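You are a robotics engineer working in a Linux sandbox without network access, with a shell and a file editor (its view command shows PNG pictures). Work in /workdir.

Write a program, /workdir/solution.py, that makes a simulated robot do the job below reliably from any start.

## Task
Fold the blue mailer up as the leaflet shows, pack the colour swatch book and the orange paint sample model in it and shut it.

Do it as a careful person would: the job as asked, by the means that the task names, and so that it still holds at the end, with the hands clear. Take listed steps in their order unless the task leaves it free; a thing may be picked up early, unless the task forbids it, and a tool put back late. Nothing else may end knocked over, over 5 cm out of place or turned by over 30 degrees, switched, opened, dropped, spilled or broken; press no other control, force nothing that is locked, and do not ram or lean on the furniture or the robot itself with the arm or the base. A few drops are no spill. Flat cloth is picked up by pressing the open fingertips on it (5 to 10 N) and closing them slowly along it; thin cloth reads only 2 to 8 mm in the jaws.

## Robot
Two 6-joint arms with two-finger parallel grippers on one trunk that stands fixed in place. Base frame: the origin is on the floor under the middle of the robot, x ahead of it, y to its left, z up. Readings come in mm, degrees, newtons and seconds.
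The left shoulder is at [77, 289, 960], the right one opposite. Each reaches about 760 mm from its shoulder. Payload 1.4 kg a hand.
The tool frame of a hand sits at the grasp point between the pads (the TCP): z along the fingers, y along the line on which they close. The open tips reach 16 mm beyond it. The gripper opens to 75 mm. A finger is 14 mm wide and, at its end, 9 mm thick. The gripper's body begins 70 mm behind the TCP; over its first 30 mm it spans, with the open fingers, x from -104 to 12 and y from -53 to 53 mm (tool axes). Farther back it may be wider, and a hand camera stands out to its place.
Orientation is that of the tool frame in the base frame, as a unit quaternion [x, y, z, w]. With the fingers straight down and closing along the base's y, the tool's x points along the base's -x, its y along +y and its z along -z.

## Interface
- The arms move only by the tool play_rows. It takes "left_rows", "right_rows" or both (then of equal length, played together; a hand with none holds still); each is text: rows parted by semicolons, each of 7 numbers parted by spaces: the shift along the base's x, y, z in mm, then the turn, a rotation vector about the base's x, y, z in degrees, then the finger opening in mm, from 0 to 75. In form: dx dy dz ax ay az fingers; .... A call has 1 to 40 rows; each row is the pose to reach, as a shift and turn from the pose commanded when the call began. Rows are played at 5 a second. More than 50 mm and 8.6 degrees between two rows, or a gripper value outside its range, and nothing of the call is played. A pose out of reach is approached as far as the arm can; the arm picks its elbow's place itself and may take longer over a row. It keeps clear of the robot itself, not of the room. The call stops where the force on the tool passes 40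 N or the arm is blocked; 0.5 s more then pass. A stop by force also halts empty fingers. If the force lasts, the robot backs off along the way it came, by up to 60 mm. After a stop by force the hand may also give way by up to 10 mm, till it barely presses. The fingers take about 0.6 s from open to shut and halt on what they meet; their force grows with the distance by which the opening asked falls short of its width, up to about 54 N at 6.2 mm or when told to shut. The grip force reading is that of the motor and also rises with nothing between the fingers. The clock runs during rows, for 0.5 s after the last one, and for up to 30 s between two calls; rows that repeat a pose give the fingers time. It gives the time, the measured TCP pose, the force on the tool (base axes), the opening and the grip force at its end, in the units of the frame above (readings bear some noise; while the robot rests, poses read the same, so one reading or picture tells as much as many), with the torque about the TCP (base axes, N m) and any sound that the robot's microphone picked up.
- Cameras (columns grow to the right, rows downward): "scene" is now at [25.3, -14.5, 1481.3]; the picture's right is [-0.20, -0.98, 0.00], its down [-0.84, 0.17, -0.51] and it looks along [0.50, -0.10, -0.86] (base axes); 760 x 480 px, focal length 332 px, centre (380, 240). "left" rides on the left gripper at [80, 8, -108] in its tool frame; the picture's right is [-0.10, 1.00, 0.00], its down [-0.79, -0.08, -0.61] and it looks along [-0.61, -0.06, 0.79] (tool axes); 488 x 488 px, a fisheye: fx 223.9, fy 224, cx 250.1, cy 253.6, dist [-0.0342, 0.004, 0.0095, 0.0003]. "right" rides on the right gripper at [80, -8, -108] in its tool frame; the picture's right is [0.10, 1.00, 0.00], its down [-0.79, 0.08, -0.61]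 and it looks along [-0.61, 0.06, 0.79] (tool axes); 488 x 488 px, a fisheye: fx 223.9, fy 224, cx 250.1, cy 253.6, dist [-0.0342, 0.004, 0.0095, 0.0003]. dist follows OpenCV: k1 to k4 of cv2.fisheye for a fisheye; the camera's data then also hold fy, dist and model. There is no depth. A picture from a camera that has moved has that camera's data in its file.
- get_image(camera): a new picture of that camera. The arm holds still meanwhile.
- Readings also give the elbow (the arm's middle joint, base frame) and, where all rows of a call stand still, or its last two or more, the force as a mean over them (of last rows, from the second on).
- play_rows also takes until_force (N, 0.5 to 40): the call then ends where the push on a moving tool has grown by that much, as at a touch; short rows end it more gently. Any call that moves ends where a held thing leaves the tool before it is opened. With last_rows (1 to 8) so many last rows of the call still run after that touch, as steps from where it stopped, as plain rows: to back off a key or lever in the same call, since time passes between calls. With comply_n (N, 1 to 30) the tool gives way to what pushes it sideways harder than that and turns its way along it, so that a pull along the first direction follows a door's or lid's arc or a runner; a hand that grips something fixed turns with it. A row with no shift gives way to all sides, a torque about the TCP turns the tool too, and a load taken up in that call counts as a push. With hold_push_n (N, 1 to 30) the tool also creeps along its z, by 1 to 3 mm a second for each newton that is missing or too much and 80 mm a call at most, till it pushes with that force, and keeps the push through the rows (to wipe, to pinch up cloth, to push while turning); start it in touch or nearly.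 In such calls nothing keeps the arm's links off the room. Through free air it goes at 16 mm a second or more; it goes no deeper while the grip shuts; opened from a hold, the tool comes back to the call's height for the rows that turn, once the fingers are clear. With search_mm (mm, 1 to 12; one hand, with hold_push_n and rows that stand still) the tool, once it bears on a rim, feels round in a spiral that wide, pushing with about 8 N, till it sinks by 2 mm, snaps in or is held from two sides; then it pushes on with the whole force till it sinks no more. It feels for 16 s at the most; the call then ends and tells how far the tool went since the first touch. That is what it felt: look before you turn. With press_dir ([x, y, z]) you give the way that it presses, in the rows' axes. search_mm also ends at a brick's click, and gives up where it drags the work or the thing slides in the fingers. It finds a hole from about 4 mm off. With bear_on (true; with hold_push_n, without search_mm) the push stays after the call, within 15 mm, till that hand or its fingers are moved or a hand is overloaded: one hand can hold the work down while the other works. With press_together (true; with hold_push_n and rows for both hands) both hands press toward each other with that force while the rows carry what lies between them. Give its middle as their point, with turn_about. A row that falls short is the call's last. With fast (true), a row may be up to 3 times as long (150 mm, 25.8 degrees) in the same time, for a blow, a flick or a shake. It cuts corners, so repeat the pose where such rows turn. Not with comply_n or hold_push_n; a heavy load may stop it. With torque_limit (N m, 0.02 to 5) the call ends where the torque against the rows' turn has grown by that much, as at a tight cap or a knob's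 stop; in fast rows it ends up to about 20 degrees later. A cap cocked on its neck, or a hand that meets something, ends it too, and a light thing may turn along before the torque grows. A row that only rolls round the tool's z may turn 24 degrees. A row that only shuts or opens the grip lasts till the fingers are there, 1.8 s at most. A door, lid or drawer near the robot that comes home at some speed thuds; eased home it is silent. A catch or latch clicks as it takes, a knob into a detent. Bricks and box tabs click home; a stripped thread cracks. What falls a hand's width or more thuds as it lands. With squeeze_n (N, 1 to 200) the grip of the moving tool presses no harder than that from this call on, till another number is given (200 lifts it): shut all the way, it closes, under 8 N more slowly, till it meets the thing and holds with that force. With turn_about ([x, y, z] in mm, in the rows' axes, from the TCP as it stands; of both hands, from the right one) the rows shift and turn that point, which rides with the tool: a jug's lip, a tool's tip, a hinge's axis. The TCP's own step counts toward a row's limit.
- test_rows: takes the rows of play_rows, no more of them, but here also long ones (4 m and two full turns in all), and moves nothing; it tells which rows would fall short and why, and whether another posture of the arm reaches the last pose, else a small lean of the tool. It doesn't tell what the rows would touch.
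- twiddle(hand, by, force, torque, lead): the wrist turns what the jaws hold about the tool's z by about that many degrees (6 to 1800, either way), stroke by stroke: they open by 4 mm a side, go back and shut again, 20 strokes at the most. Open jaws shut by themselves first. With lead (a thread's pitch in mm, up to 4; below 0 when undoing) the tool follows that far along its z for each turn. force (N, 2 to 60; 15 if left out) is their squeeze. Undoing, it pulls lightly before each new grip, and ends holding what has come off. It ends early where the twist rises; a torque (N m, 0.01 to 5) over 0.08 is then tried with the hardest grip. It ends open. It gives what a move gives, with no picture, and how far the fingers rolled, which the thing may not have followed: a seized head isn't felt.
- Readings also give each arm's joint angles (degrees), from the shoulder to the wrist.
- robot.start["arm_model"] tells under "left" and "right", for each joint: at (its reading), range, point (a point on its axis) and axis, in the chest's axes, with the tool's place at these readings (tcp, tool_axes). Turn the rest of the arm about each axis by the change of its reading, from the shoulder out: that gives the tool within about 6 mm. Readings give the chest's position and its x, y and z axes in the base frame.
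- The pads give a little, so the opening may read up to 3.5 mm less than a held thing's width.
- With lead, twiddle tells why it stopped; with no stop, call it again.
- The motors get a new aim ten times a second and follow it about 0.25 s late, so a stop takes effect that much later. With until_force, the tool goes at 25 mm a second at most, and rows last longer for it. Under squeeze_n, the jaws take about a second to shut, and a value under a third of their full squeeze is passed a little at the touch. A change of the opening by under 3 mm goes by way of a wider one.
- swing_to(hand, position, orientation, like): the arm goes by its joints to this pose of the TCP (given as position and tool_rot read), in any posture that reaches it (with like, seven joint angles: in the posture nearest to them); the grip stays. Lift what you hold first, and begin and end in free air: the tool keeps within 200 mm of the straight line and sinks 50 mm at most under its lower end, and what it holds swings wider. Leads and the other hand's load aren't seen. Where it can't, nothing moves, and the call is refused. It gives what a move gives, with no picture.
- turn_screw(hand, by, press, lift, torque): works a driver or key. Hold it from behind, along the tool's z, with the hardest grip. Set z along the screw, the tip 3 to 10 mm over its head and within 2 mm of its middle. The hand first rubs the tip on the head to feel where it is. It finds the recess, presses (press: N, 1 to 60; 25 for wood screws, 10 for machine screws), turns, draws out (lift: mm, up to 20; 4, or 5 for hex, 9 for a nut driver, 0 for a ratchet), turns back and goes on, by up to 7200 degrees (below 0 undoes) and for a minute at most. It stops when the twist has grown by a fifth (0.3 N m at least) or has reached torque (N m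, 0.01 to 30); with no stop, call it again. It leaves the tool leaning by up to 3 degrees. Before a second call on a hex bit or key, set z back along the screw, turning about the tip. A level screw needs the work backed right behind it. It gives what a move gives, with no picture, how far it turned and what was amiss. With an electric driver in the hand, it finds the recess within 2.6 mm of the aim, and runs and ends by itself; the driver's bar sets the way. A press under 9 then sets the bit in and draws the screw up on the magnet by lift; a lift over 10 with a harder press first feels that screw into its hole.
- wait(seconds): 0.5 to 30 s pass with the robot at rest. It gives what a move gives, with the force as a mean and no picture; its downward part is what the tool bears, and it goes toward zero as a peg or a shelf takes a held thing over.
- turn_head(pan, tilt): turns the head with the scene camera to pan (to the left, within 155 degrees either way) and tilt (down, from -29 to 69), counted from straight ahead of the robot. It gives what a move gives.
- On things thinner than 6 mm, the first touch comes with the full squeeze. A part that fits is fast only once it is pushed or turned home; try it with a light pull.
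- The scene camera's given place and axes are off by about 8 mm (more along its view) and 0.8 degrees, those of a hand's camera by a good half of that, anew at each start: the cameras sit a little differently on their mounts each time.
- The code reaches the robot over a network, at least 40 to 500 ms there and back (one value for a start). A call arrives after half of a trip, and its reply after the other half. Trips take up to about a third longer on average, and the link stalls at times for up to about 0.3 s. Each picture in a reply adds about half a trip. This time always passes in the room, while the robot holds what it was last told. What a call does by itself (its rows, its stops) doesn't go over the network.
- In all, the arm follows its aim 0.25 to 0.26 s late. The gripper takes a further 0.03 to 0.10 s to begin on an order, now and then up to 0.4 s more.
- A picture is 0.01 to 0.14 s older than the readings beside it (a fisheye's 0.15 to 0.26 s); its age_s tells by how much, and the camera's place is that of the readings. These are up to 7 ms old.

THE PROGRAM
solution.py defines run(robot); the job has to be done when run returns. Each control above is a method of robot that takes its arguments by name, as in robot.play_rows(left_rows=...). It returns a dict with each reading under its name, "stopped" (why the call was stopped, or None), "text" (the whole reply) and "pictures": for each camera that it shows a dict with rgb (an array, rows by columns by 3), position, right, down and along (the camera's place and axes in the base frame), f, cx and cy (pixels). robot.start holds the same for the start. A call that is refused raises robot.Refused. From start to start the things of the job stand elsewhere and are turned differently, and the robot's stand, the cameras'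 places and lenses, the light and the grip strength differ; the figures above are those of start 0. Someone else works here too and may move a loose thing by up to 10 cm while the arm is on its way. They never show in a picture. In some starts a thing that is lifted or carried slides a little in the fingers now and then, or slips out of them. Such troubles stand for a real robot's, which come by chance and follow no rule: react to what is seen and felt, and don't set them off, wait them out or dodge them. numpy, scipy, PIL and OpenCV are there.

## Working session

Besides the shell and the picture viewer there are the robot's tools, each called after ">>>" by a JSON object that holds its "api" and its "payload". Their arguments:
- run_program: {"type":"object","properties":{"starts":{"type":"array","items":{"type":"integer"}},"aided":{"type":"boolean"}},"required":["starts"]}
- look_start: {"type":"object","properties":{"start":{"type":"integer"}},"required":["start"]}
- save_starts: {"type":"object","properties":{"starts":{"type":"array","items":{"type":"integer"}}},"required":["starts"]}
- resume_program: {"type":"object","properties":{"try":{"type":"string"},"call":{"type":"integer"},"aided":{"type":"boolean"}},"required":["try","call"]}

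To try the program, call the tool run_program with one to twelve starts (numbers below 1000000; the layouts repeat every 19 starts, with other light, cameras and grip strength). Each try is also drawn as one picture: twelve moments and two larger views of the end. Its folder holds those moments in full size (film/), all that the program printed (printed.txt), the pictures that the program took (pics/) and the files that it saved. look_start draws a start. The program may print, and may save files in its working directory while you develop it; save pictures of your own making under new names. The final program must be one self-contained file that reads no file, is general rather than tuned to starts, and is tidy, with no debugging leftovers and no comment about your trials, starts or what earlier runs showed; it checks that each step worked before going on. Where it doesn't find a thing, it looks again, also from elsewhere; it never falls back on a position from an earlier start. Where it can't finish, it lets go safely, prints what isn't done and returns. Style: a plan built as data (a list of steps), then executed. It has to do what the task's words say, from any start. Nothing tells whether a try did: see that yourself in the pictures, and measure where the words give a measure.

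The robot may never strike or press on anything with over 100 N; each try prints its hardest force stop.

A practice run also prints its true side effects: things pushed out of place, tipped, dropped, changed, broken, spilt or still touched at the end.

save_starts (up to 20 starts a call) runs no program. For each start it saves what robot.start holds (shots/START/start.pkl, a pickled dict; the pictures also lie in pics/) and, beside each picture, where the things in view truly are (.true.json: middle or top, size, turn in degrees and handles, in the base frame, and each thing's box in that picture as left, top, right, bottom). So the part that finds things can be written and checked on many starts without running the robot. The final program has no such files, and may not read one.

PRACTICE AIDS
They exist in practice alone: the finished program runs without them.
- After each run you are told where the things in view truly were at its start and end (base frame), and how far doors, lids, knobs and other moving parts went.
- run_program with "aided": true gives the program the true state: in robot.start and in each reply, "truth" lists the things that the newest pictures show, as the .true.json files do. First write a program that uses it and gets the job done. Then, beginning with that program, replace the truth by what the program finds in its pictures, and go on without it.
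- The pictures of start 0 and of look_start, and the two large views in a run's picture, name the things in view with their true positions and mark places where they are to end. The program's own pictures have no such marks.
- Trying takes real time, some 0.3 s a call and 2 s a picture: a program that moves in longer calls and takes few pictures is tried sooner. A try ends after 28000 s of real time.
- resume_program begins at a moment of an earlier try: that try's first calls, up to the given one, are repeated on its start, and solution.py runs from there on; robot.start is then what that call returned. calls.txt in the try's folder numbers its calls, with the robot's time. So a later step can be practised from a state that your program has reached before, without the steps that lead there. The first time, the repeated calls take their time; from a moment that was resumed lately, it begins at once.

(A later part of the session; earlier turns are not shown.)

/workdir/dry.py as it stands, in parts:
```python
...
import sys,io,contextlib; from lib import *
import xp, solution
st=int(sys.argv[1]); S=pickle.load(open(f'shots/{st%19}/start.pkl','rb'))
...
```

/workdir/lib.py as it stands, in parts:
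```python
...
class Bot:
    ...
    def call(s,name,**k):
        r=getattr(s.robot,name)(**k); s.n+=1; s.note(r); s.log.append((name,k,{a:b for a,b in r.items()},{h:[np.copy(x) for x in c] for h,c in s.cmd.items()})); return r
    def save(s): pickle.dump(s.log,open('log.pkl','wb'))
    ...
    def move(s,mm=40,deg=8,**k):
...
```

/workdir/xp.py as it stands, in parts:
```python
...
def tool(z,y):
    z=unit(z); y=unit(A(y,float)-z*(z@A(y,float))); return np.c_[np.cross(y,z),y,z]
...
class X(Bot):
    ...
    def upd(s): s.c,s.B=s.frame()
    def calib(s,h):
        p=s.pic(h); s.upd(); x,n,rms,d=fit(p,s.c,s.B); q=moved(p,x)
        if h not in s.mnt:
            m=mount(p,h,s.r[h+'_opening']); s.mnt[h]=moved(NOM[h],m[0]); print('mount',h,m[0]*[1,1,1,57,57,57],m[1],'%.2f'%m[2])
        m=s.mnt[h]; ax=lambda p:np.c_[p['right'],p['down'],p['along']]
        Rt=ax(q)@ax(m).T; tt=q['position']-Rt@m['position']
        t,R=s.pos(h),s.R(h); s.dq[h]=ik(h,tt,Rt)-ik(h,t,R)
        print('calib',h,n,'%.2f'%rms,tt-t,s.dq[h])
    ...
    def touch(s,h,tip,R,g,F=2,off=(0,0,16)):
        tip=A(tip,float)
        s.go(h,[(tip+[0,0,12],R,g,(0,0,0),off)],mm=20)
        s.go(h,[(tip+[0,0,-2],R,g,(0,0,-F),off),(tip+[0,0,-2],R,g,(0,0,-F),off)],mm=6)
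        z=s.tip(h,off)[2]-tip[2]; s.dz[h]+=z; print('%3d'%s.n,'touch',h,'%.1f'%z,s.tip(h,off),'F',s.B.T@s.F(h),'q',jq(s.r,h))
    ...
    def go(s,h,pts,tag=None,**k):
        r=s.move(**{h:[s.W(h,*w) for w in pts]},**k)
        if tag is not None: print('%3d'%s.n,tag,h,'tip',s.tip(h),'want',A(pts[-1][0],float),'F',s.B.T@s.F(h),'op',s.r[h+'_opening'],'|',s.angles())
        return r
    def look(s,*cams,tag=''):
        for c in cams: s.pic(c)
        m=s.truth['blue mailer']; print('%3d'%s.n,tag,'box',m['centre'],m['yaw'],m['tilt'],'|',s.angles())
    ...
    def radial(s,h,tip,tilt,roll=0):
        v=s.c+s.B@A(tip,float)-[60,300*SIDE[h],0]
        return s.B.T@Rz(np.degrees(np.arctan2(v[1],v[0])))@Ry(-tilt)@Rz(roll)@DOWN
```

View /workdir/v/leaf.png

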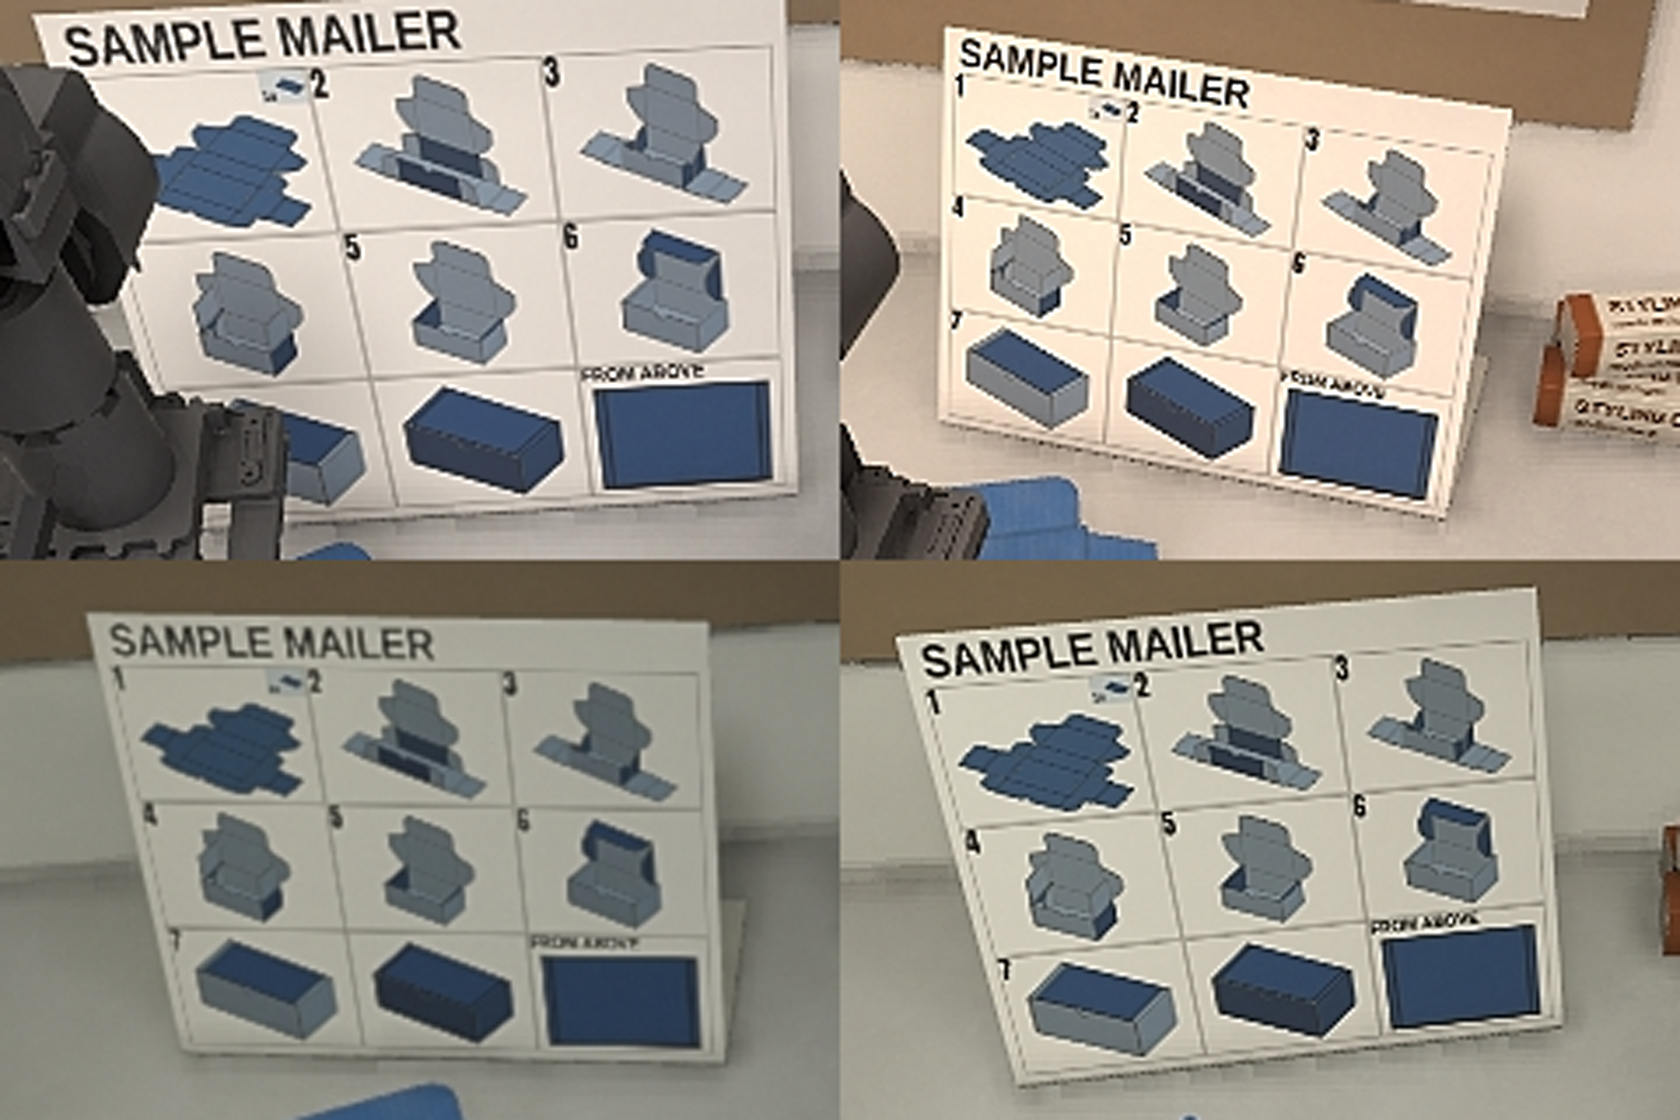

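View /workdir/runs/011_start6/film.png

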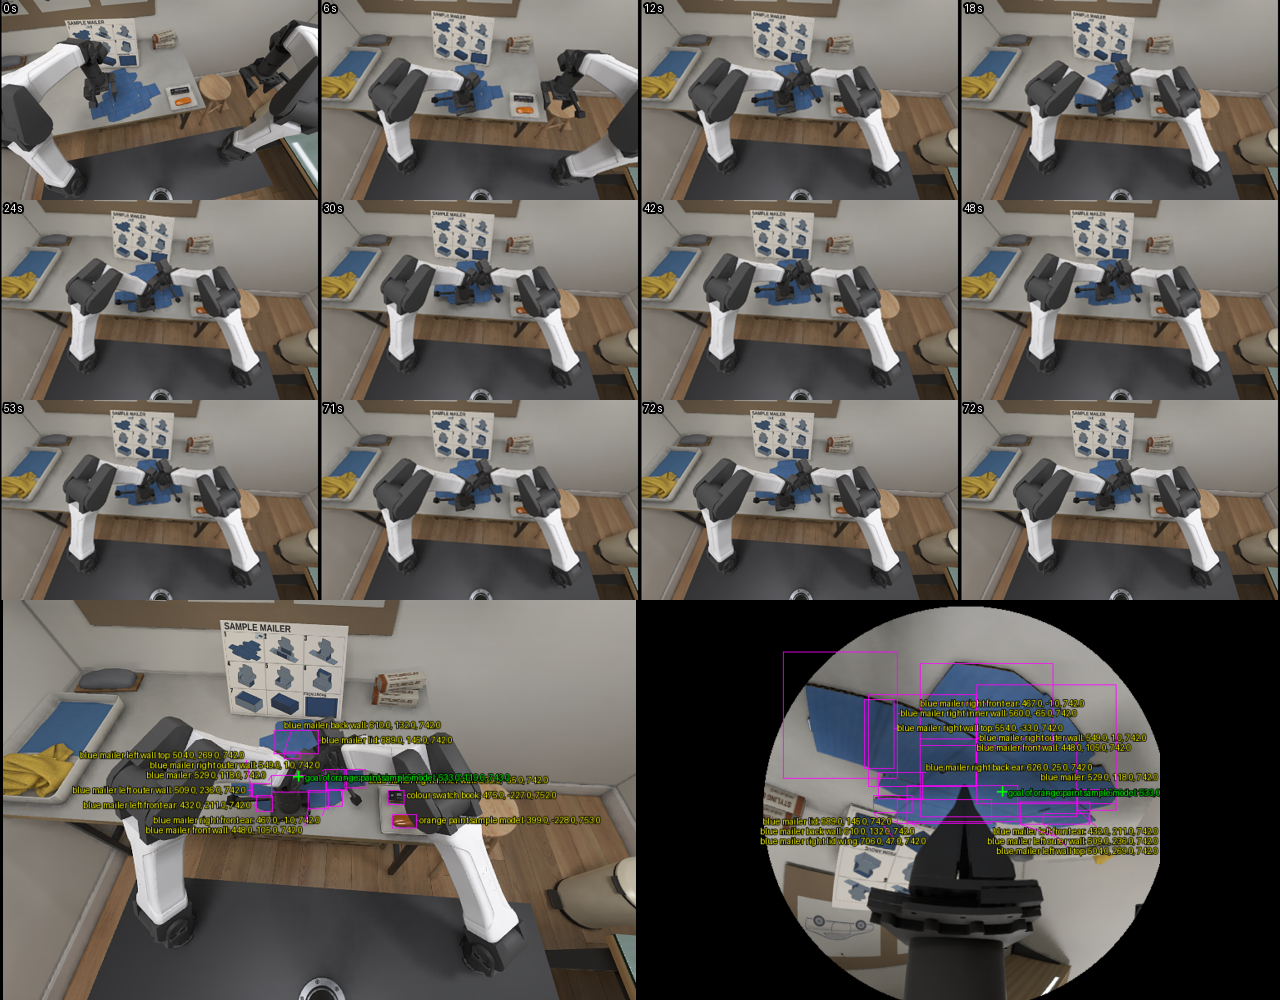

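```bash
cd /workdir && cat > solution.py <<'EOF'
import sys,os; sys.path.insert(0,'/workdir')
from xp import *
L,R='left','right'
side=lambda t:tool([0,np.sin(np.radians(t)),-np.cos(np.radians(t))],[0,1,0])
def two(b):
    H=b.radial(R,[58,22,0],40)
    sd=lambda t:side(t)@Ry(22)
    o=(6,0,16)
    b.move(right=[([330,-300,930],DOWN,75)])
    b.go(L,[([-65,-120,60],sd(5),75)]); b.calib(L)
    b.go(R,[([140,0,70],H,75)]); b.calib(R)
    b.touch(R,[58,22,2.5],H,0,off=o)
    b.go(R,[([58,22,2.5],H,0,(0,0,-12),o)],tag='hold')
    S=sd(5); x=-70; Z=(0,0,0)
    b.touch(L,[x,-122,0],S,0,off=o)
    b.go(L,[([x,-100,-1.5],S,0,Z,o)],mm=3,tag='push')
    for y,z in [(-100,6),(-99,14),(-96,22),(-90,30),(-82,38),(-72,44),(-62,46),(-50,46)]: b.go(L,[([x,y,z],S,0,Z,o)],mm=3,tag='arc')
    b.look(L)
    for y,z,t in [(-50,46,5),(-36,44,5),(-24,38,5),(-12,26,0)]:
        b.go(L,[([x,y,z],sd(t),0,Z,o)],mm=6,tag='over')
        b.go(L,[([x,-70,45],S,0),([x,-115,45],S,0)],mm=10,tag='back'); b.look(L)
    b.call('wait',seconds=15); b.look('scene')
def one(b):
    x=-40; Z=(0,0,0)
    b.go(L,[([x,-80,60],side(0),75)]); b.calib(L)
    b.touch(L,[x,-42,2.5],side(2),75,off=(0,37.5,16))
    P=lambda y,t,g,F=6:([x,y,2.5],side(t),g,(0,0,-F),(0,g/2,16))
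    b.go(L,[P(-42,2,75,8)],tag='press')
    b.go(L,[P(-44,2,71,8),P(-46,2,67,8),P(-46,2,67,8)],tag='close')
    for t,g in [(-3,66),(-8,64),(-14,62),(-22,58),(-28,50),(-28,36),(-20,22),(-10,10),(0,0)]:
        b.go(L,[P(-47,t,g)],deg=2,mm=3,tag='lift')
        if t in(-8,-22): b.look(L)
    b.look(L)
    G=lambda a,g,d=30:([x,-51.5-d*np.cos(np.radians(a)),1.5+d*np.sin(np.radians(a))],side(90-a),g)
    for a in (90,110,130,150):
        b.go(L,[G(90,50),G(90,50),G(90,0),G(90,0),G(90,0)],tag='grip')
        b.go(L,[G(k,0) for k in range(90,a+1,5)]+[G(a,0)],tag='over%d'%a)
        b.go(L,[G(k,min(75,(a-k)*3+10)) for k in range(a,89,-5)]+[G(90,75)]*4,tag='open'); b.look(L)
    b.call('wait',seconds=15); b.look(L,'scene')
def ear(b):
    y=-75; Z=(0,0,0)
    sx=lambda t:Rz(-90)@side(t)
    b.go(L,[([-100,y,60],sx(0),75)]); b.calib(L)
    b.touch(L,[-62,y,2.5],sx(2),75,off=(0,37.5,16))
    P=lambda x,t,g,F=6:([x,y,2.5],sx(t),g,(0,0,-F),(0,g/2,16))
    b.go(L,[P(-62,2,75,8)],tag='press')
    b.go(L,[P(-64,2,71,8),P(-66,2,67,8),P(-68,2,63,8),P(-68,2,63,8)],tag='close')
    for x,t,g in [(-69,-3,61),(-70,-8,58),(-72,-14,54),(-74,-20,48),(-77,-22,40),(-80,-20,28),(-81,-10,14),(-82,0,0)]:
        b.go(L,[P(x,t,g)],deg=2,mm=3,tag='lift')
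        if t in(-8,-22): b.look(L)
    b.look(L)
    G=lambda a,g,d=20:([-85-d*np.cos(np.radians(a)),y,1.5+d*np.sin(np.radians(a))],sx(90-a),g)
    for a in (90,110,130,145):
        b.go(L,[G(90,50),G(90,50),G(90,0),G(90,0),G(90,0)],tag='grip')
        b.go(L,[G(k,0) for k in range(90,a+1,5)]+[G(a,0)],tag='over%d'%a)
        b.go(L,[G(k,min(75,(a-k)*3+10)) for k in range(a,89,-5)]+[G(90,75)]*4,tag='open'); b.look(L)
    b.call('wait',seconds=15); b.look(L,'scene')
def run(robot):
    b=X(robot); b.upd()
    b.call('turn_head',pan=5,tilt=60)
    n=int(os.environ.get('ST') or os.getcwd().split('start')[-1])
    try: [two,one,ear][n//19](b)
    finally: b.save()
EOF
sed -i 's/^import xp, solution/import os; os.environ["ST"]=sys.argv[1]\nimport xp, solution/' dry.py
for s in 6 25 44; do python3 dry.py $s 2>&1 | tail -5; done
```

```text
dry ok 35 calls 52 s
                                                    ~~~~~^^^
  File "/workdir/xp.py", line 30, in tip
    p,R=fk(h,ik(h,s.pos(h),s.R(h))+s.dq[h]); return s.B.T@(p+R@A(off,float)-s.c-[0,0,s.dz[h]])
             ~~~~~~~~~~~~~~~~~~~~~^~~~~~~~
TypeError: unsupported operand type(s) for +: 'NoneType' and 'float'
call 33 left margin -25 [388.8 180.  770.6] [  24.4   27.3  123.2   29.5   90.  -142.6]
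call 33 left margin -25 [388.8 180.  770.6] [  24.4   27.3  123.2   29.5   90.  -142.6]
call 33 left margin -25 [388.8 180.  770.6] [  24.4   27.3  123.2   29.5   90.  -142.6]
call 33 left margin -25 [388.8 180.  770.6] [  24.4   27.3  123.2   29.5   90.  -142.6]
dry ok 37 calls 48 s
```

```bash
cd /workdir && python3 - <<'EOF'
s=open('solution.py').read()
s=s.replace("sx=lambda t:Rz(-90)@side(t)","sx=lambda t:Rz(-90)@side(t)@Rz(180)").replace("off=(0,37.5,16))\n    P=lambda x,t,g,F=6:([x,y,2.5],sx(t),g,(0,0,-F),(0,g/2,16))","off=(0,-37.5,16))\n    P=lambda x,t,g,F=6:([x,y,2.5],sx(t),g,(0,0,-F),(0,-g/2,16))")
s=s.replace("(90,110,130,150)","(90,110,125,140)")
open('solution.py','w').write(s)
EOF
for s in 24 43; do python3 dry.py $s 2>&1 | tail -4; done
```

```text
  File "/workdir/xp.py", line 30, in tip
    p,R=fk(h,ik(h,s.pos(h),s.R(h))+s.dq[h]); return s.B.T@(p+R@A(off,float)-s.c-[0,0,s.dz[h]])
             ~~~~~~~~~~~~~~~~~~~~~^~~~~~~~
TypeError: unsupported operand type(s) for +: 'NoneType' and 'float'
dry ok 37 calls 45 s
```

```bash
cd /workdir && cat > lay.py <<'EOF'
from lib import *
for i in range(19):
    T={}
    for c in ['scene','left','right']:
        for t in json.load(open(f'shots/{i}/pics/000_{c}.true.json'))['things']: T[t['name']]=t
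    print(i,[(t['centre'][:2],t['yaw']) for n,t in T.items() if n in('blue mailer','colour swatch book','orange paint sample model')])
EOF
python3 lay.py
```

```text
0 [([473.0, 72.0], -33.0), ([445.0, -289.0], 86.0), ([521.0, -292.0], 91.0)]
1 [([414.0, 288.0], 150.0), ([315.0, -129.0], 47.0), ([373.0, -179.0], 52.0)]
2 [([333.0, 200.0], -67.0), ([461.0, -184.0], -60.0), ([396.0, -224.0], -55.0)]
3 [([411.0, 312.0], -73.0), ([502.0, -52.0], -116.0), ([433.0, -22.0], -111.0)]
4 [([452.0, 178.0], -66.0), ([567.0, -295.0], -179.0), ([562.0, -219.0], -174.0)]
5 [([428.0, 197.0], -106.0), ([508.0, -290.0], -148.0), ([466.0, -227.0], -143.0)]
6 [([481.0, 114.0], -77.0), ([475.0, -227.0], -91.0), ([399.0, -228.0], -86.0)]
7 [([377.0, 293.0], -120.0), ([551.0, -155.0], -147.0), ([508.0, -93.0], -142.0)]
8 [([421.0, 258.0], -178.0), ([315.0, -107.0], 8.0), ([328.0, -182.0], 13.0)]
9 [([462.0, 254.0], -53.0), ([508.0, -80.0], 168.0), ([521.0, -5.0], 173.0)]
10 [([439.0, 159.0], -115.0), ([530.0, -186.0], -82.0), ([455.0, -199.0], -77.0)]
11 [([512.0, 85.0], 43.0), ([416.0, -222.0], 142.0), ([460.0, -160.0], 147.0)]
12 [([490.0, 245.0], -73.0), ([487.0, -173.0], 144.0), ([529.0, -110.0], 149.0)]
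13 [([310.0, 294.0], -123.0), ([466.0, -165.0], -146.0), ([422.0, -103.0], -141.0)]
14 [([427.0, 276.0], -70.0), ([502.0, -77.0], -67.0), ([434.0, -110.0], -62.0)]
15 [([366.0, 271.0], -47.0), ([269.0, -11.0], 104.0), ([342.0, 11.0], 109.0)]
16 [([379.0, 108.0], -80.0), ([533.0, -203.0], 93.0), ([609.0, -196.0], 98.0)]
17 [([429.0, 126.0], 138.0), ([385.0, -326.0], 168.0), ([398.0, -251.0], 173.0)]
18 [([461.0, 132.0], -63.0), ([522.0, -256.0], -155.0), ([487.0, -188.0], -150.0)]
```

View /workdir/v/m0.png

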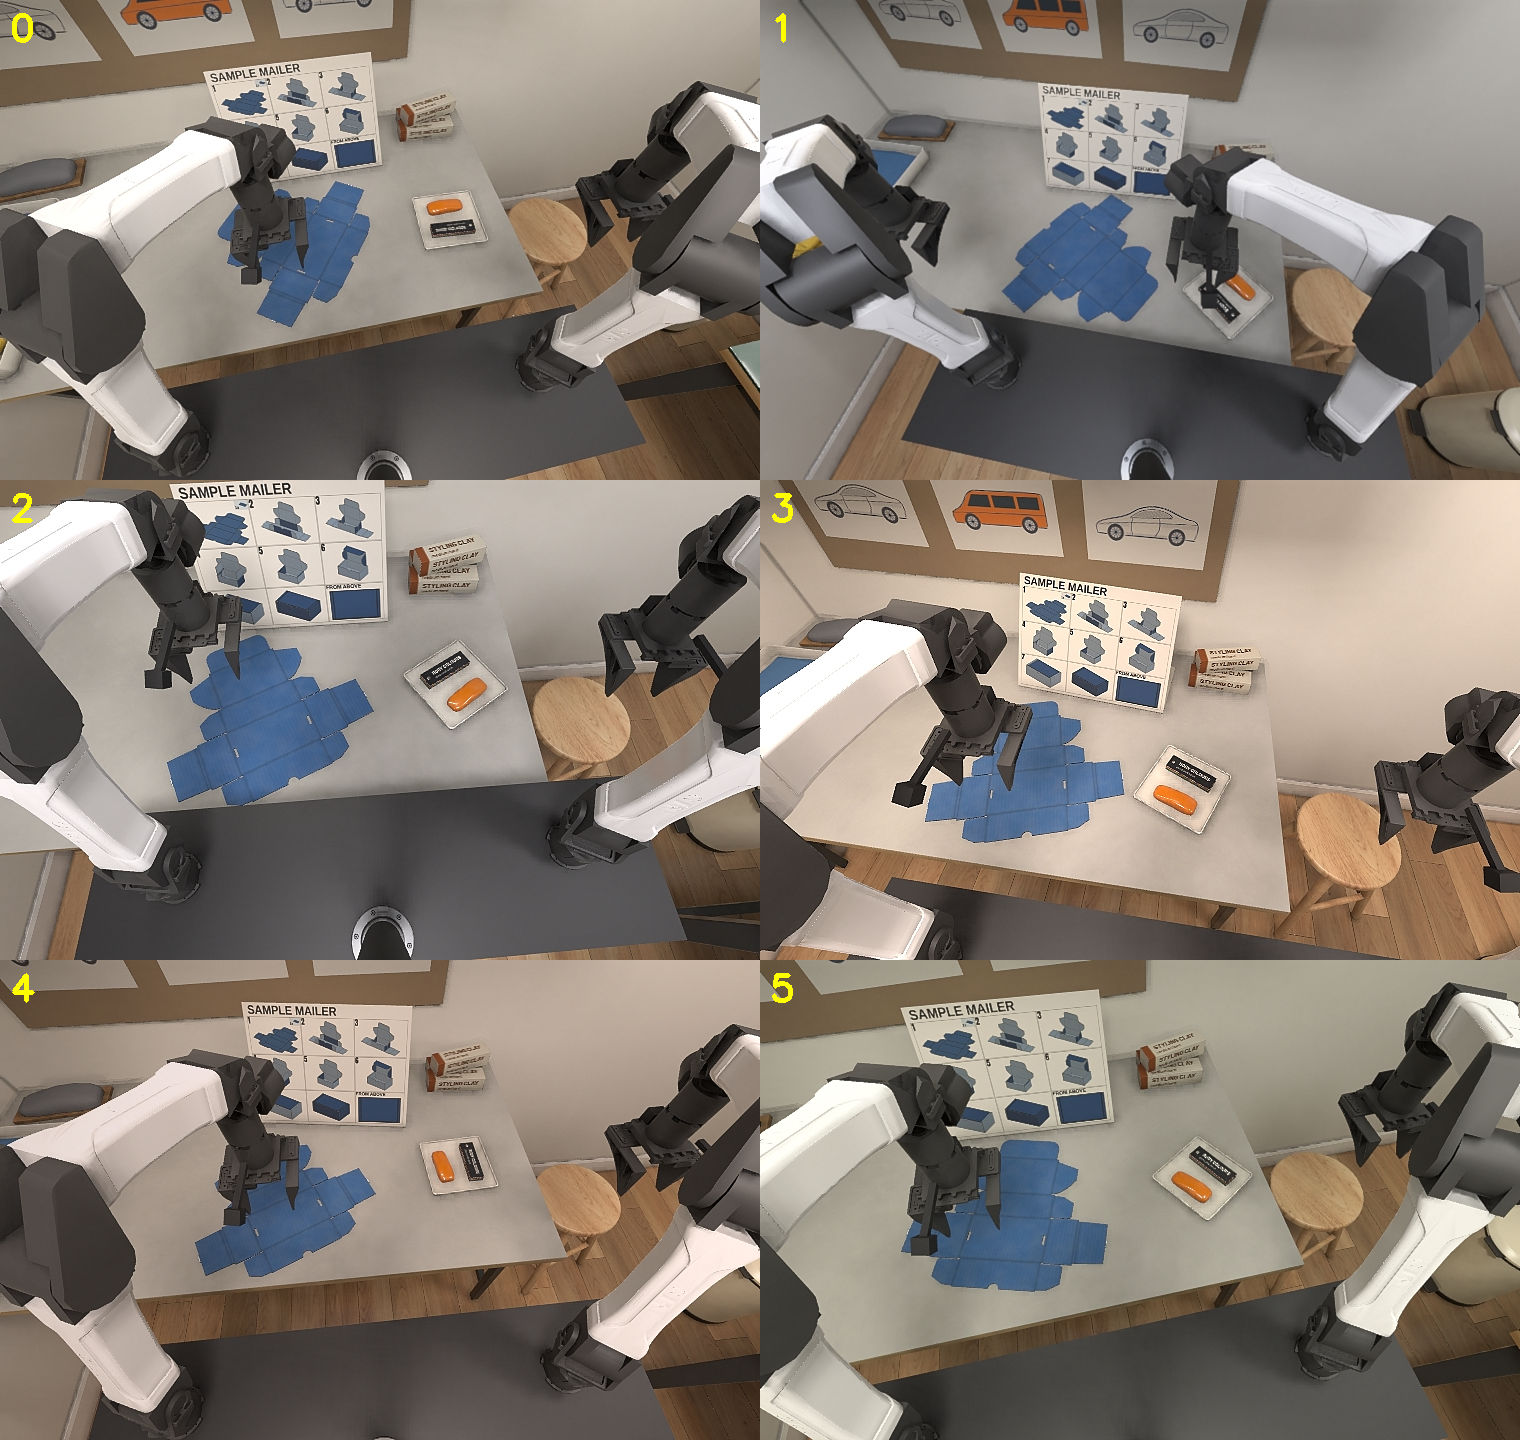

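```bash
cd /workdir && python3 - <<'EOF'
s=open('solution.py').read()
a=s.index("def one(b)"); e=s.index("def ear(b)")
t=s[a:e].replace("side(","sf(").replace("x=-40; Z=(0,0,0)","x=20; Z=(0,0,0); sf=lambda t:side(t)@Rz(180)").replace("(0,37.5,16)","(0,-37.5,16)").replace("(0,g/2,16)","(0,-g/2,16)").replace("x=20","x=40").replace("(90,110,125,140)","(90,110,130,145)")
open('solution.py','w').write(s[:a]+t+s[e:])
EOF
for s in 27; do python3 dry.py $s 2>&1 | tail -4; done
```

```text
dry ok 38 calls 47 s
```

>>> {"api": "run_program", "payload": {"starts": [6,27,43], "aided": true}}

```text
start 6: the program ran to its end; ended at 56 s after 35 calls; force stops 0; side effects: none; picture: runs/012_start6/film.png
truly, at the start (base frame, mm): blue mailer middle [481.0, 114.0, 741.0], turned -77.0 degrees; colour swatch book middle [475.0, -227.0, 752.0], turned -91.0 degrees; blue mailer inside top [485.0, 115.0, 743.0], turned -77.0 degrees; orange paint sample model middle [399.0, -228.0, 753.0], turned -86.0 degrees; blue mailer left front ear middle [378.0, 200.0, 741.0], turned to -0.0 degrees (shut 90.0, open 0.0); blue mailer front wall middle [402.0, 95.0, 741.0], turned to 0.0 degrees (shut 90.0, open 0.0); blue mailer left outer wall middle [454.0, 230.0, 741.0], turned to -0.0 degrees (shut 90.0, open 0.0); blue mailer left wall top middle [446.0, 263.0, 741.0], turned to -0.0 degrees (shut 90.0, open 0.0); blue mailer left inner wall middle [438.0, 295.0, 741.0], turned to -0.0 degrees (shut 90.0, open 0.0); blue mailer left back ear middle [535.0, 237.0, 741.0], turned to 0.0 degrees (shut 90.0, open 0.0); blue mailer right front ear middle [427.0, -9.0, 741.0], turned to -0.0 degrees (shut 90.0, open 0.0); blue mailer back wall middle [561.0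, 133.0, 741.0], turned to -0.0 degrees (shut 90.0, open 0.0); blue mailer right outer wall middle [508.0, -2.0, 741.0], turned to -0.0 degrees (shut 90.0, open 0.0); blue mailer right wall top middle [516.0, -35.0, 741.0], turned to -0.0 degrees (shut 90.0, open 0.0); blue mailer right back ear middle [584.0, 28.0, 741.0], turned to 0.0 degrees (shut 90.0, open 0.0); blue mailer left lid wing middle [616.0, 248.0, 741.0], turned to 0.0 degrees (shut 90.0, open 0.0)
truly, at the end (base frame, mm): blue mailer middle [481.0, 114.0, 741.0], turned -77.0 degrees; colour swatch book middle [475.0, -227.0, 752.0], turned -91.0 degrees; blue mailer inside top [485.0, 115.0, 743.0], turned -77.0 degrees; orange paint sample model middle [399.0, -228.0, 753.0], turned -86.0 degrees; blue mailer left front ear middle [378.0, 200.0, 741.0], turned to -0.0 degrees (shut 90.0, open 0.0); blue mailer right inner wall middle [524.0, -67.0, 741.0], turned to -0.0 degrees (shut 90.0, open 0.0); blue mailer right wall top middle [516.0, -35.0, 741.0], turned to -0.0 degrees (shut 90.0, open 0.0); blue mailer front wall middle [402.0, 95.0, 741.0], turned to 0.0 degrees (shut 90.0, open 0.0); blue mailer right outer wall middle [508.0, -2.0, 741.0], turned to -0.0 degrees (shut 90.0, open 0.0); blue mailer right front ear middle [427.0, -9.0, 741.0], turned to -0.0 degrees (shut 90.0, open 0.0); blue mailer left outer wall middle [454.0, 230.0, 741.0], turned to -0.0 degrees (shut 90.0, open 0.0); blue mailer left wall top middle [446.0, 263.0, 741.0], turned to -0.0 degrees (shut 90.0, open 0.0); blue mailer right back ear middle [584.0, 28.0, 741.0], turned to 0.0 degrees (shut 90.0, open 0.0); blue mailer left inner wall middle [438.0, 295.0, 741.0], turned to -0.0 degrees (shut 90.0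, open 0.0); white sample tray middle [439.0, -228.0, 745.0], turned -89.0 degrees; blue mailer left back ear middle [535.0, 237.0, 741.0], turned to 0.0 degrees (shut 90.0, open 0.0)
truly, parts that move: blue mailer left front ear turns from 90 (shut) to 0 (open) degrees: -0 at the start, -0 to -0 on the way, -0 at the end; blue mailer front wall turns from 90 (shut) to 0 (open) degrees: 0 at the start, 0 to 0 on the way, 0 at the end; blue mailer left outer wall turns from 90 (shut) to 0 (open) degrees: -0 at the start, -0 to -0 on the way, -0 at the end; blue mailer left wall top turns from 90 (shut) to 0 (open) degrees: -0 at the start, -0 to -0 on the way, -0 at the end; blue mailer left inner wall turns from 90 (shut) to 0 (open) degrees: -0 at the start, -0 to -0 on the way, -0 at the end; blue mailer left back ear turns from 90 (shut) to 0 (open) degrees: 0 at the start, 0 to 0 on the way, 0 at the end; blue mailer right front ear turns from 90 (shut) to 0 (open) degrees: -0 at the start, -0 to -0 on the way, -0 at the end; blue mailer back wall turns from 90 (shut) to 0 (open) degrees: -0 at the start, -0 to -0 on the way, -0 at the end
arm; short by 5.0 mm and 0.0 degrees)'}
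 20 arc left tip [ -69.3 -113.5   -2.2] want [-70. -50.  46.] F [-0.4  0.4  1.3] op 0.3 | 
 21  box [481.0, 114.0, 741.0] -77.0 0 | 
   stopped: None
   extra {'left hand out of reach, approached as far as the arm can': 'row 1 (row 1: the arm would meet the other arm; short by 6.0 mm and 0.0 degrees)'}
 22 over left tip [ -69.5 -113.6   -2.2] want [-70. -50.  46.] F [-0.2 -0.3  0.5] op 0.3 | 
   stopped: None
   extra {'left hand out of reach, approached as far as the arm can': 'row 1 (row 1: the arm would meet the other arm; short by 10.0 mm and 1.0 degrees)'}
 23 back left tip [ -69.5 -113.6   -2.3] want [ -70. -115.   45.] F [-0.6  0.2  0.5] op 0.3 | 
 24  box [481.0, 114.0, 741.0] -77.0 0 | 
   stopped: None
   extra {'left hand out of reach, approached as far as the arm can': 'row 1 (row 1: the arm would meet the other arm; short by 6.0 mm and 0.0 degrees)'}
 25 over left tip [ -69.5 -113.6   -2.3] want [-70. -36.  44.] F [-0.5  0.5  0.5] op 0.3 | 
   stopped: None
   extra {'left hand out of reach, approached as far as the arm can': 'row 1 (row 1: the arm would meet the other arm; short by 9.0 mm and 1.0 degrees)'}
 26 back left tip [ -69.5 -113.7   -2.3] want [ -70. -115.   45.] F [-0.4 -0.1  1. ] op 0.3 | 
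 27  box [481.0, 114.0, 741.0] -77.0 0 | 
   stopped: None
   extra {'left hand out of reach, approached as far as the arm can': 'row 1 (row 1: the arm would meet the other arm; short by 6.0 mm and 0.0 degrees)'}
 28 over left tip [ -69.5 -113.7   -2.4] want [-70. -24.  38.] F [-0.1  0.1  0.1] op 0.3 | 
   stopped: None
   extra {'left hand out of reach, approached as far as the arm can': 'row 1 (row 1: the arm would meet the other arm; short by 9.0 mm and 1.0 degrees)'}
 29 back left tip [ -69.5 -113.7   -2.4] want [ -70. -115.   45.] F [-0.4  0.4  0.2] op 0.3 | 
 30  box [481.0, 114.0, 741.0] -77.0 0 | 
   stopped: None
   extra {'left hand out of reach, approached as far as the arm can': 'row 1 (row 1: the arm would meet the other arm; short by 6.0 mm and 0.0 degrees)'}
 31 over left tip [ -69.5 -113.8   -2.4] want [-70. -12.  26.] F [-0.2  0.6  0.2] op 0.3 | 
   stopped: None
   extra {'left hand out of reach, approached as far as the arm can': 'row 1 (row 1: the arm would meet the other arm; short by 9.0 mm and 1.0 degrees)'}
 32 back left tip [ -69.5 -113.8   -2.4] want [ -70. -115.   45.] F [-0.1 -0.2 -0.3] op 0.3 | 
 33  box [481.0, 114.0, 741.0] -77.0 0 | 
 35  box [481.0, 114.0, 741.0] -77.0 0 |

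start 27: the program ran to its end; ended at 76 s after 38 calls; force stops 0; side effects: none; picture: runs/012_start27/film.png
truly, at the start (base frame, mm): blue mailer middle [421.0, 258.0, 741.0], turned -178.0 degrees; colour swatch book middle [315.0, -107.0, 752.0], turned 8.0 degrees; blue mailer inside top [421.0, 254.0, 743.0], turned -178.0 degrees; orange paint sample model middle [328.0, -182.0, 753.0], turned 13.0 degrees; white sample tray middle [321.0, -143.0, 745.0], turned 10.0 degrees; blue mailer right outer wall middle [302.0, 255.0, 741.0], turned to -0.0 degrees (shut 90.0, open 0.0); blue mailer right wall top middle [268.0, 254.0, 741.0], turned to -0.0 degrees (shut 90.0, open 0.0); blue mailer right back ear middle [316.0, 174.0, 741.0], turned to 0.0 degrees (shut 90.0, open 0.0); blue mailer right inner wall middle [235.0, 252.0, 741.0], turned to -0.0 degrees (shut 90.0, open 0.0); blue mailer right lid wing middle [327.0, 93.0, 741.0], turned to 0.0 degrees (shut 90.0, open 0.0); blue mailer right front ear middle [311.0, 336.0, 741.0], turned to -0.0 degrees (shut 90.0, open 0.0); blue mailer tuck flap middle [428.0, 19.0, 741.0], turned to -0.0 degrees (shut 90.0, open 0.0); blue mailer back wall middle [423.0, 176.0, 741.0], turned to -0.0 degrees (shut 90.0, open 0.0); blue mailer front wall middle [418.0, 340.0, 741.0], turned to 0.0 degrees (shut 90.0, open 0.0); blue mailer lid middle [426.0, 96.0, 741.0], turned to -0.0 degrees (shut 90.0, open 0.0); blue mailer left back ear middle [531.0, 181.0, 741.0], turned to 0.0 degrees (shut 90.0, open 0.0)
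truly, at the end (base frame, mm): blue mailer middle [418.0, 259.0, 742.0], turned -178.0 degrees; colour swatch book middle [315.0, -107.0, 752.0], turned 8.0 degrees; blue mailer inside top [419.0, 255.0, 743.0], turned -178.0 degrees; orange paint sample model middle [328.0, -182.0, 753.0], turned 13.0 degrees; blue mailer front wall middle [416.0, 340.0, 742.0], turned to 0.8 degrees (shut 90.0, open 0.0); blue mailer right front ear middle [309.0, 336.0, 742.0], turned to 0.1 degrees (shut 90.0, open 0.0); blue mailer right outer wall middle [300.0, 255.0, 742.0], turned to 0.2 degrees (shut 90.0, open 0.0); blue mailer right wall top middle [266.0, 254.0, 742.0], turned to 0.0 degrees (shut 90.0, open 0.0); blue mailer back wall middle [421.0, 177.0, 741.0], turned to 0.0 degrees (shut 90.0, open 0.0); blue mailer right back ear middle [313.0, 175.0, 742.0], turned to 0.2 degrees (shut 90.0, open 0.0); blue mailer left front ear middle [524.0, 342.0, 742.0], turned to 0.0 degrees (shut 90.0, open 0.0); blue mailer right inner wall middle [233.0, 253.0, 742.0], turned to 0.0 degrees (shut 90.0, open 0.0); blue mailer left outer wall middle [537.0, 262.0, 742.0], turned to 0.1 degrees (shut 90.0, open 0.0); blue mailer left back ear middle [528.0, 181.0, 742.0], turned to 0.2 degrees (shut 90.0, open 0.0); blue mailer left wall top middle [571.0, 263.0, 742.0], turned to -0.1 degrees (shut 90.0, open 0.0); blue mailer lid middle [423.0, 96.0, 741.0], turned to -0.0 degrees (shut 90.0, open 0.0)
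truly, parts that move: blue mailer right outer wall turns from 90 (shut) to 0 (open) degrees: -0 at the start, -0 to 0.2 on the way, 0.2 at the end; blue mailer right wall top turns from 90 (shut) to 0 (open) degrees: -0 at the start, -0 to -0 on the way, 0 at the end; blue mailer right back ear turns from 90 (shut) to 0 (open) degrees: 0 at the start, 0 to 0.2 on the way, 0.2 at the end; blue mailer right inner wall turns from 90 (shut) to 0 (open) degrees: -0 at the start, -0 to -0 on the way, 0 at the end; blue mailer right lid wing turns from 90 (shut) to 0 (open) degrees: 0 at the start, 0 to 0 on the way, 0 at the end; blue mailer right front ear turns from 90 (shut) to 0 (open) degrees: -0 at the start, -0 to 0.1 on the way, 0.1 at the end; blue mailer tuck flap turns from 90 (shut) to 0 (open) degrees: -0 at the start, -0 to -0 on the way, -0 at the end; blue mailer back wall turns from 90 (shut) to 0 (open) degrees: -0 at the start, -0 to -0 on the way, 0 at the end

  7 close left tip [ 40.1 -80.    0.9] want [ 40.  -46.    2.5] F [0.2 0.4 6.8] op 67.7 | 
  8 lift left tip [ 39.7 -78.6   3.3] want [ 40.  -47.    2.5] F [-1.2 -1.   7.8] op 67.6 | FW=4
  9 lift left tip [ 39.8 -77.3   6.6] want [ 40.  -47.    2.5] F [-3.1 -1.4  5.2] op 64.6 | FW=1
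 10  box [421.0, 260.0, 741.0] -178.0 0 | FW=1
 11 lift left tip [ 39.9 -76.   10.3] want [ 40.  -47.    2.5] F [0.6 1.  7.5] op 62.3 | FW=1
 12 lift left tip [ 39.8 -73.9  14.8] want [ 40.  -47.    2.5] F [ 1.4 -0.8  5.9] op 57.7 | FW=1
 13  box [421.0, 262.0, 741.0] -178.0 0 | FW=1
 14 lift left tip [ 39.7 -70.7  16.8] want [ 40.  -47.    2.5] F [ 0.7 -1.6  5.1] op 49.5 | FW=1
 15 lift left tip [ 39.6 -67.   13.1] want [ 40.  -47.    2.5] F [ 1.2 -1.7  7. ] op 35.9 | FW=1
 16 lift left tip [ 38.9 -64.    8.3] want [ 40.  -47.    2.5] F [-1.4 -1.2  5.4] op 21.6 | FW=1
 17 lift left tip [ 38.3 -60.6   4.6] want [ 40.  -47.    2.5] F [-1.7 -1.2  3.4] op 9.7 | FW=1
 18 lift left tip [ 38.7 -54.4   2.4] want [ 40.  -47.    2.5] F [-0.8 -1.3  4.8] op 0.0 | FW=1
 19  box [420.0, 266.0, 741.0] -179.0 0 | FW=1
 20 grip left tip [ 41.8 -52.   30.5] want [ 40.  -51.5  31.5] F [-0.   0.2 -0.8] op 0.0 | FW=1
 21 over90 left tip [ 41.8 -52.   30.5] want [ 40.  -51.5  31.5] F [-0.4  0.1 -0.2] op 0.0 | FW=1
 22 open left tip [ 40.9 -51.3  31. ] want [ 40.  -51.5  31.5] F [-0.9  0.1 -0.7] op 74.9 | FW=1
 23  box [420.0, 264.0, 742.0] -179.0 0 | FW=1
 24 grip left tip [ 41.2 -51.5  31.6] want [ 40.  -51.5  31.5] F [ 0.2  0.  -0.2] op 0.0 | FW=1
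 25 over110 left tip [ 39.8 -42.1  30.3] want [ 40.  -41.2  29.7] F [0.9 0.6 0.6] op 0.0 | FW=1
 26 open left tip [ 40.2 -51.1  30.4] want [ 40.  -51.5  31.5] F [-1.   0.2 -0.2] op 75.1 | FW=1
 27  box [420.0, 264.0, 742.0] -179.0 0 | FW=1
 28 grip left tip [ 40.7 -50.9  30.4] want [ 40.  -51.5  31.5] F [-1.7  0.2 -0.4] op 0.0 | FW=1
 29 over130 left tip [ 41.2 -31.3  25.2] want [ 40.  -32.2  24.5] F [ 1.2 -1.1 -0.4] op 0.0 | FW=1
 30 open left tip [ 40.9 -51.5  29.5] want [ 40.  -51.5  31.5] F [-0.2  0.3 -0.3] op 75.3 | FW=1
 31  box [420.0, 264.0, 742.0] -179.0 0 | FW=1
 32 grip left tip [ 41.3 -50.7  28.8] want [ 40.  -51.5  31.5] F [-1.3  0.1 -0.5] op 0.0 | FW=1
 33 over145 left tip [ 40.1 -26.7  19.2] want [ 40.  -26.9  18.7] F [ 1.6 -1.5  0.7] op 0.0 | FW=1
 34 open left tip [ 40.9 -50.3  29.7] want [ 40.  -51.5  31.5] F [-1.   0.2 -0.4] op 75.1 | FW=1
 35  box [418.0, 259.0, 742.0] -178.0 0 | FW=1
 38  box [418.0, 259.0, 742.0] -178.0 0 | FW=1

start 43: the program ran to its end; ended at 76 s after 37 calls; force stops 0; side effects: none; picture: runs/012_start43/film.png
truly, at the start (base frame, mm): blue mailer middle [428.0, 197.0, 741.0], turned -106.0 degrees; colour swatch book middle [508.0, -290.0, 752.0], turned -148.0 degrees; blue mailer inside top [432.0, 196.0, 743.0], turned -106.0 degrees; orange paint sample model middle [466.0, -227.0, 753.0], turned -143.0 degrees; blue mailer left front ear middle [380.0, 322.0, 741.0], turned to -0.0 degrees (shut 90.0, open 0.0); blue mailer left inner wall middle [480.0, 375.0, 741.0], turned to -0.0 degrees (shut 90.0, open 0.0); blue mailer left wall top middle [470.0, 344.0, 741.0], turned to -0.0 degrees (shut 90.0, open 0.0); blue mailer left outer wall middle [461.0, 311.0, 741.0], turned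 to -0.0 degrees (shut 90.0, open 0.0); white sample tray middle [488.0, -260.0, 745.0], turned -146.0 degrees; blue mailer front wall middle [350.0, 219.0, 741.0], turned to 0.0 degrees (shut 90.0, open 0.0); blue mailer left back ear middle [535.0, 278.0, 741.0], turned to 0.0 degrees (shut 90.0, open 0.0); blue mailer right front ear middle [321.0, 116.0, 741.0], turned to -0.0 degrees (shut 90.0, open 0.0)
truly, at the end (base frame, mm): blue mailer middle [425.0, 188.0, 742.0], turned -105.0 degrees; colour swatch book middle [508.0, -290.0, 752.0], turned -148.0 degrees; blue mailer inside top [429.0, 187.0, 743.0], turned -105.0 degrees; orange paint sample model middle [466.0, -227.0, 753.0], turned -143.0 degrees; blue mailer left front ear middle [374.0, 312.0, 742.0], turned to 1.0 degrees (shut 90.0, open 0.0); blue mailer left outer wall middle [455.0, 303.0, 742.0], turned to 0.0 degrees (shut 90.0, open 0.0); blue mailer left wall top middle [464.0, 335.0, 742.0], turned to -0.0 degrees (shut 90.0, open 0.0); blue mailer front wall middle [346.0, 208.0, 742.0], turned to 0.0 degrees (shut 90.0, open 0.0); blue mailer left inner wall middle [472.0, 367.0, 742.0], turned to -0.0 degrees (shut 90.0, open 0.0); blue mailer left back ear middle [530.0, 271.0, 742.0], turned to 0.0 degrees (shut 90.0, open 0.0); blue mailer back wall middle [504.0, 167.0, 742.0], turned to -0.0 degrees (shut 90.0, open 0.0); blue mailer right front ear middle [320.0, 104.0, 742.0], turned to 0.2 degrees (shut 90.0, open 0.0); blue mailer right outer wall middle [395.0, 72.0, 742.0], turned to 0.0 degrees (shut 90.0, open 0.0); blue mailer left lid wing middle [607.0, 242.0, 742.0], turned to 0.1 degrees (shut 90.0, open 0.0); blue mailer lid middle [582.0, 146.0, 742.0], turned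 to 0.0 degrees (shut 90.0, open 0.0); blue mailer right back ear middle [475.0, 63.0, 742.0], turned to 0.0 degrees (shut 90.0, open 0.0)
truly, parts that move: blue mailer left front ear turns from 90 (shut) to 0 (open) degrees: -0 at the start, -0 to 1 on the way, 1 at the end; blue mailer left inner wall turns from 90 (shut) to 0 (open) degrees: -0 at the start, -0 to -0 on the way, -0 at the end; blue mailer left wall top turns from 90 (shut) to 0 (open) degrees: -0 at the start, -0 to -0 on the way, -0 at the end; blue mailer left outer wall turns from 90 (shut) to 0 (open) degrees: -0 at the start, -0 to 0.1 on the way, 0 at the end; blue mailer front wall turns from 90 (shut) to 0 (open) degrees: 0 at the start, 0 to 0 on the way, 0 at the end; blue mailer left back ear turns from 90 (shut) to 0 (open) degrees: 0 at the start, 0 to 0 on the way, 0 at the end; blue mailer right front ear turns from 90 (shut) to 0 (open) degrees: -0 at the start, -0 to 0.2 on the way, 0.2 at the end; blue mailer back wall turns from 90 (shut) to 0 (open) degrees: -0 at the start, -0 to -0 on the way, -0 at the end
.4    1.1] want [-62.  -75.    2.5] F [1.  0.8 7.2] op 74.9 | 
  7 close left tip [-100.8  -72.8    1.3] want [-68.  -75.    2.5] F [-0.8  0.7  6.8] op 62.5 | 
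  8 lift left tip [-99.6 -72.4   3.7] want [-69.  -75.    2.5] F [-0.7  0.9  8.2] op 60.7 | LFE=1
  9 lift left tip [-98.8 -72.2   6.6] want [-70.  -75.    2.5] F [0.5 1.  6.9] op 57.7 | LFE=1
 10  box [429.0, 197.0, 741.0] -106.0 0 | LFE=1
 11 lift left tip [-97.4 -72.6   9.6] want [-72.  -75.    2.5] F [-0.7 -0.9  6.8] op 54.1 | LFE=1
 12 lift left tip [-96.6 -72.3  12.7] want [-74.  -75.    2.5] F [-0.8  0.1  5.8] op 47.7 | LFE=1
 13 lift left tip [-94.8 -72.2  11.8] want [-77.  -75.    2.5] F [-0.1  0.3  7.5] op 39.4 | LFE=1
 14  box [429.0, 202.0, 742.0] -107.0 0 | LFE=1
 15 lift left tip [-93.2 -72.2   9.3] want [-80.  -75.    2.5] F [-0.3 -0.2  7.2] op 28.0 | LFE=1
 16 lift left tip [-90.5 -72.2   4.7] want [-81.  -75.    2.5] F [-0.3  0.1  5.4] op 13.8 | LFE=1
 17 lift left tip [-85.9 -72.2   2.5] want [-82.  -75.    2.5] F [0.5 1.2 5.7] op 0.0 | LFE=1
 18  box [430.0, 206.0, 742.0] -108.0 0 | LFE=1
 19 grip left tip [-85.5 -76.9  19.9] want [-85.  -75.   21.5] F [ 0.2 -0.1 -0.4] op 0.0 | LFE=1
 20 over90 left tip [-85.5 -76.8  19.9] want [-85.  -75.   21.5] F [ 0.1 -0.1 -0.6] op 0.0 | LFE=1
 21 open left tip [-85.1 -76.5  20.7] want [-85.  -75.   21.5] F [-0.1  0.7 -0.4] op 74.8 | LFE=1
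 22  box [430.0, 206.0, 742.0] -108.0 0 | LFE=1
 23 grip left tip [-84.7 -75.9  21.3] want [-85.  -75.   21.5] F [-0.1  0.3 -0.4] op 0.0 | LFE=1
 24 over110 left tip [-78.9 -73.9  22.6] want [-78.2 -75.   20.3] F [-0.4  0.6  0.5] op 0.0 | LFE=1
 25 open left tip [-85.  -74.6  22.8] want [-85.  -75.   21.5] F [ 0.8 -1.4  0.7] op 74.8 | LFE=1
 26  box [430.0, 206.0, 742.0] -108.0 0 | LFE=1
 27 grip left tip [-84.6 -75.4  22.9] want [-85.  -75.   21.5] F [ 0.6 -0.8  0. ] op 0.1 | LFE=1
 28 over130 left tip [-72.3 -74.8  17.1] want [-72.1 -75.   16.8] F [-0.6 -1.5  0.3] op 0.1 | LFE=1
 29 open left tip [-84.9 -74.4  22.9] want [-85.  -75.   21.5] F [ 0.3 -1.   0.1] op 74.7 | LFE=1
 30  box [428.0, 200.0, 742.0] -107.0 0 | LFE=1
 31 grip left tip [-84.5 -75.   22.6] want [-85.  -75.   21.5] F [ 0.5 -1.3  0.3] op 0.3 | LFE=1
 32 over145 left tip [-68.7 -75.   13.5] want [-68.6 -75.   13. ] F [-0.5 -1.5  1. ] op 0.3 | LFE=1
 33 open left tip [-85.1 -73.8  22.8] want [-85.  -75.   21.5] F [ 0.5 -1.1  0. ] op 74.7 | LFE=1
 34  box [425.0, 188.0, 742.0] -105.0 0 | LFE=1
 37  box [425.0, 188.0, 742.0] -105.0 0 | LFE=1
```

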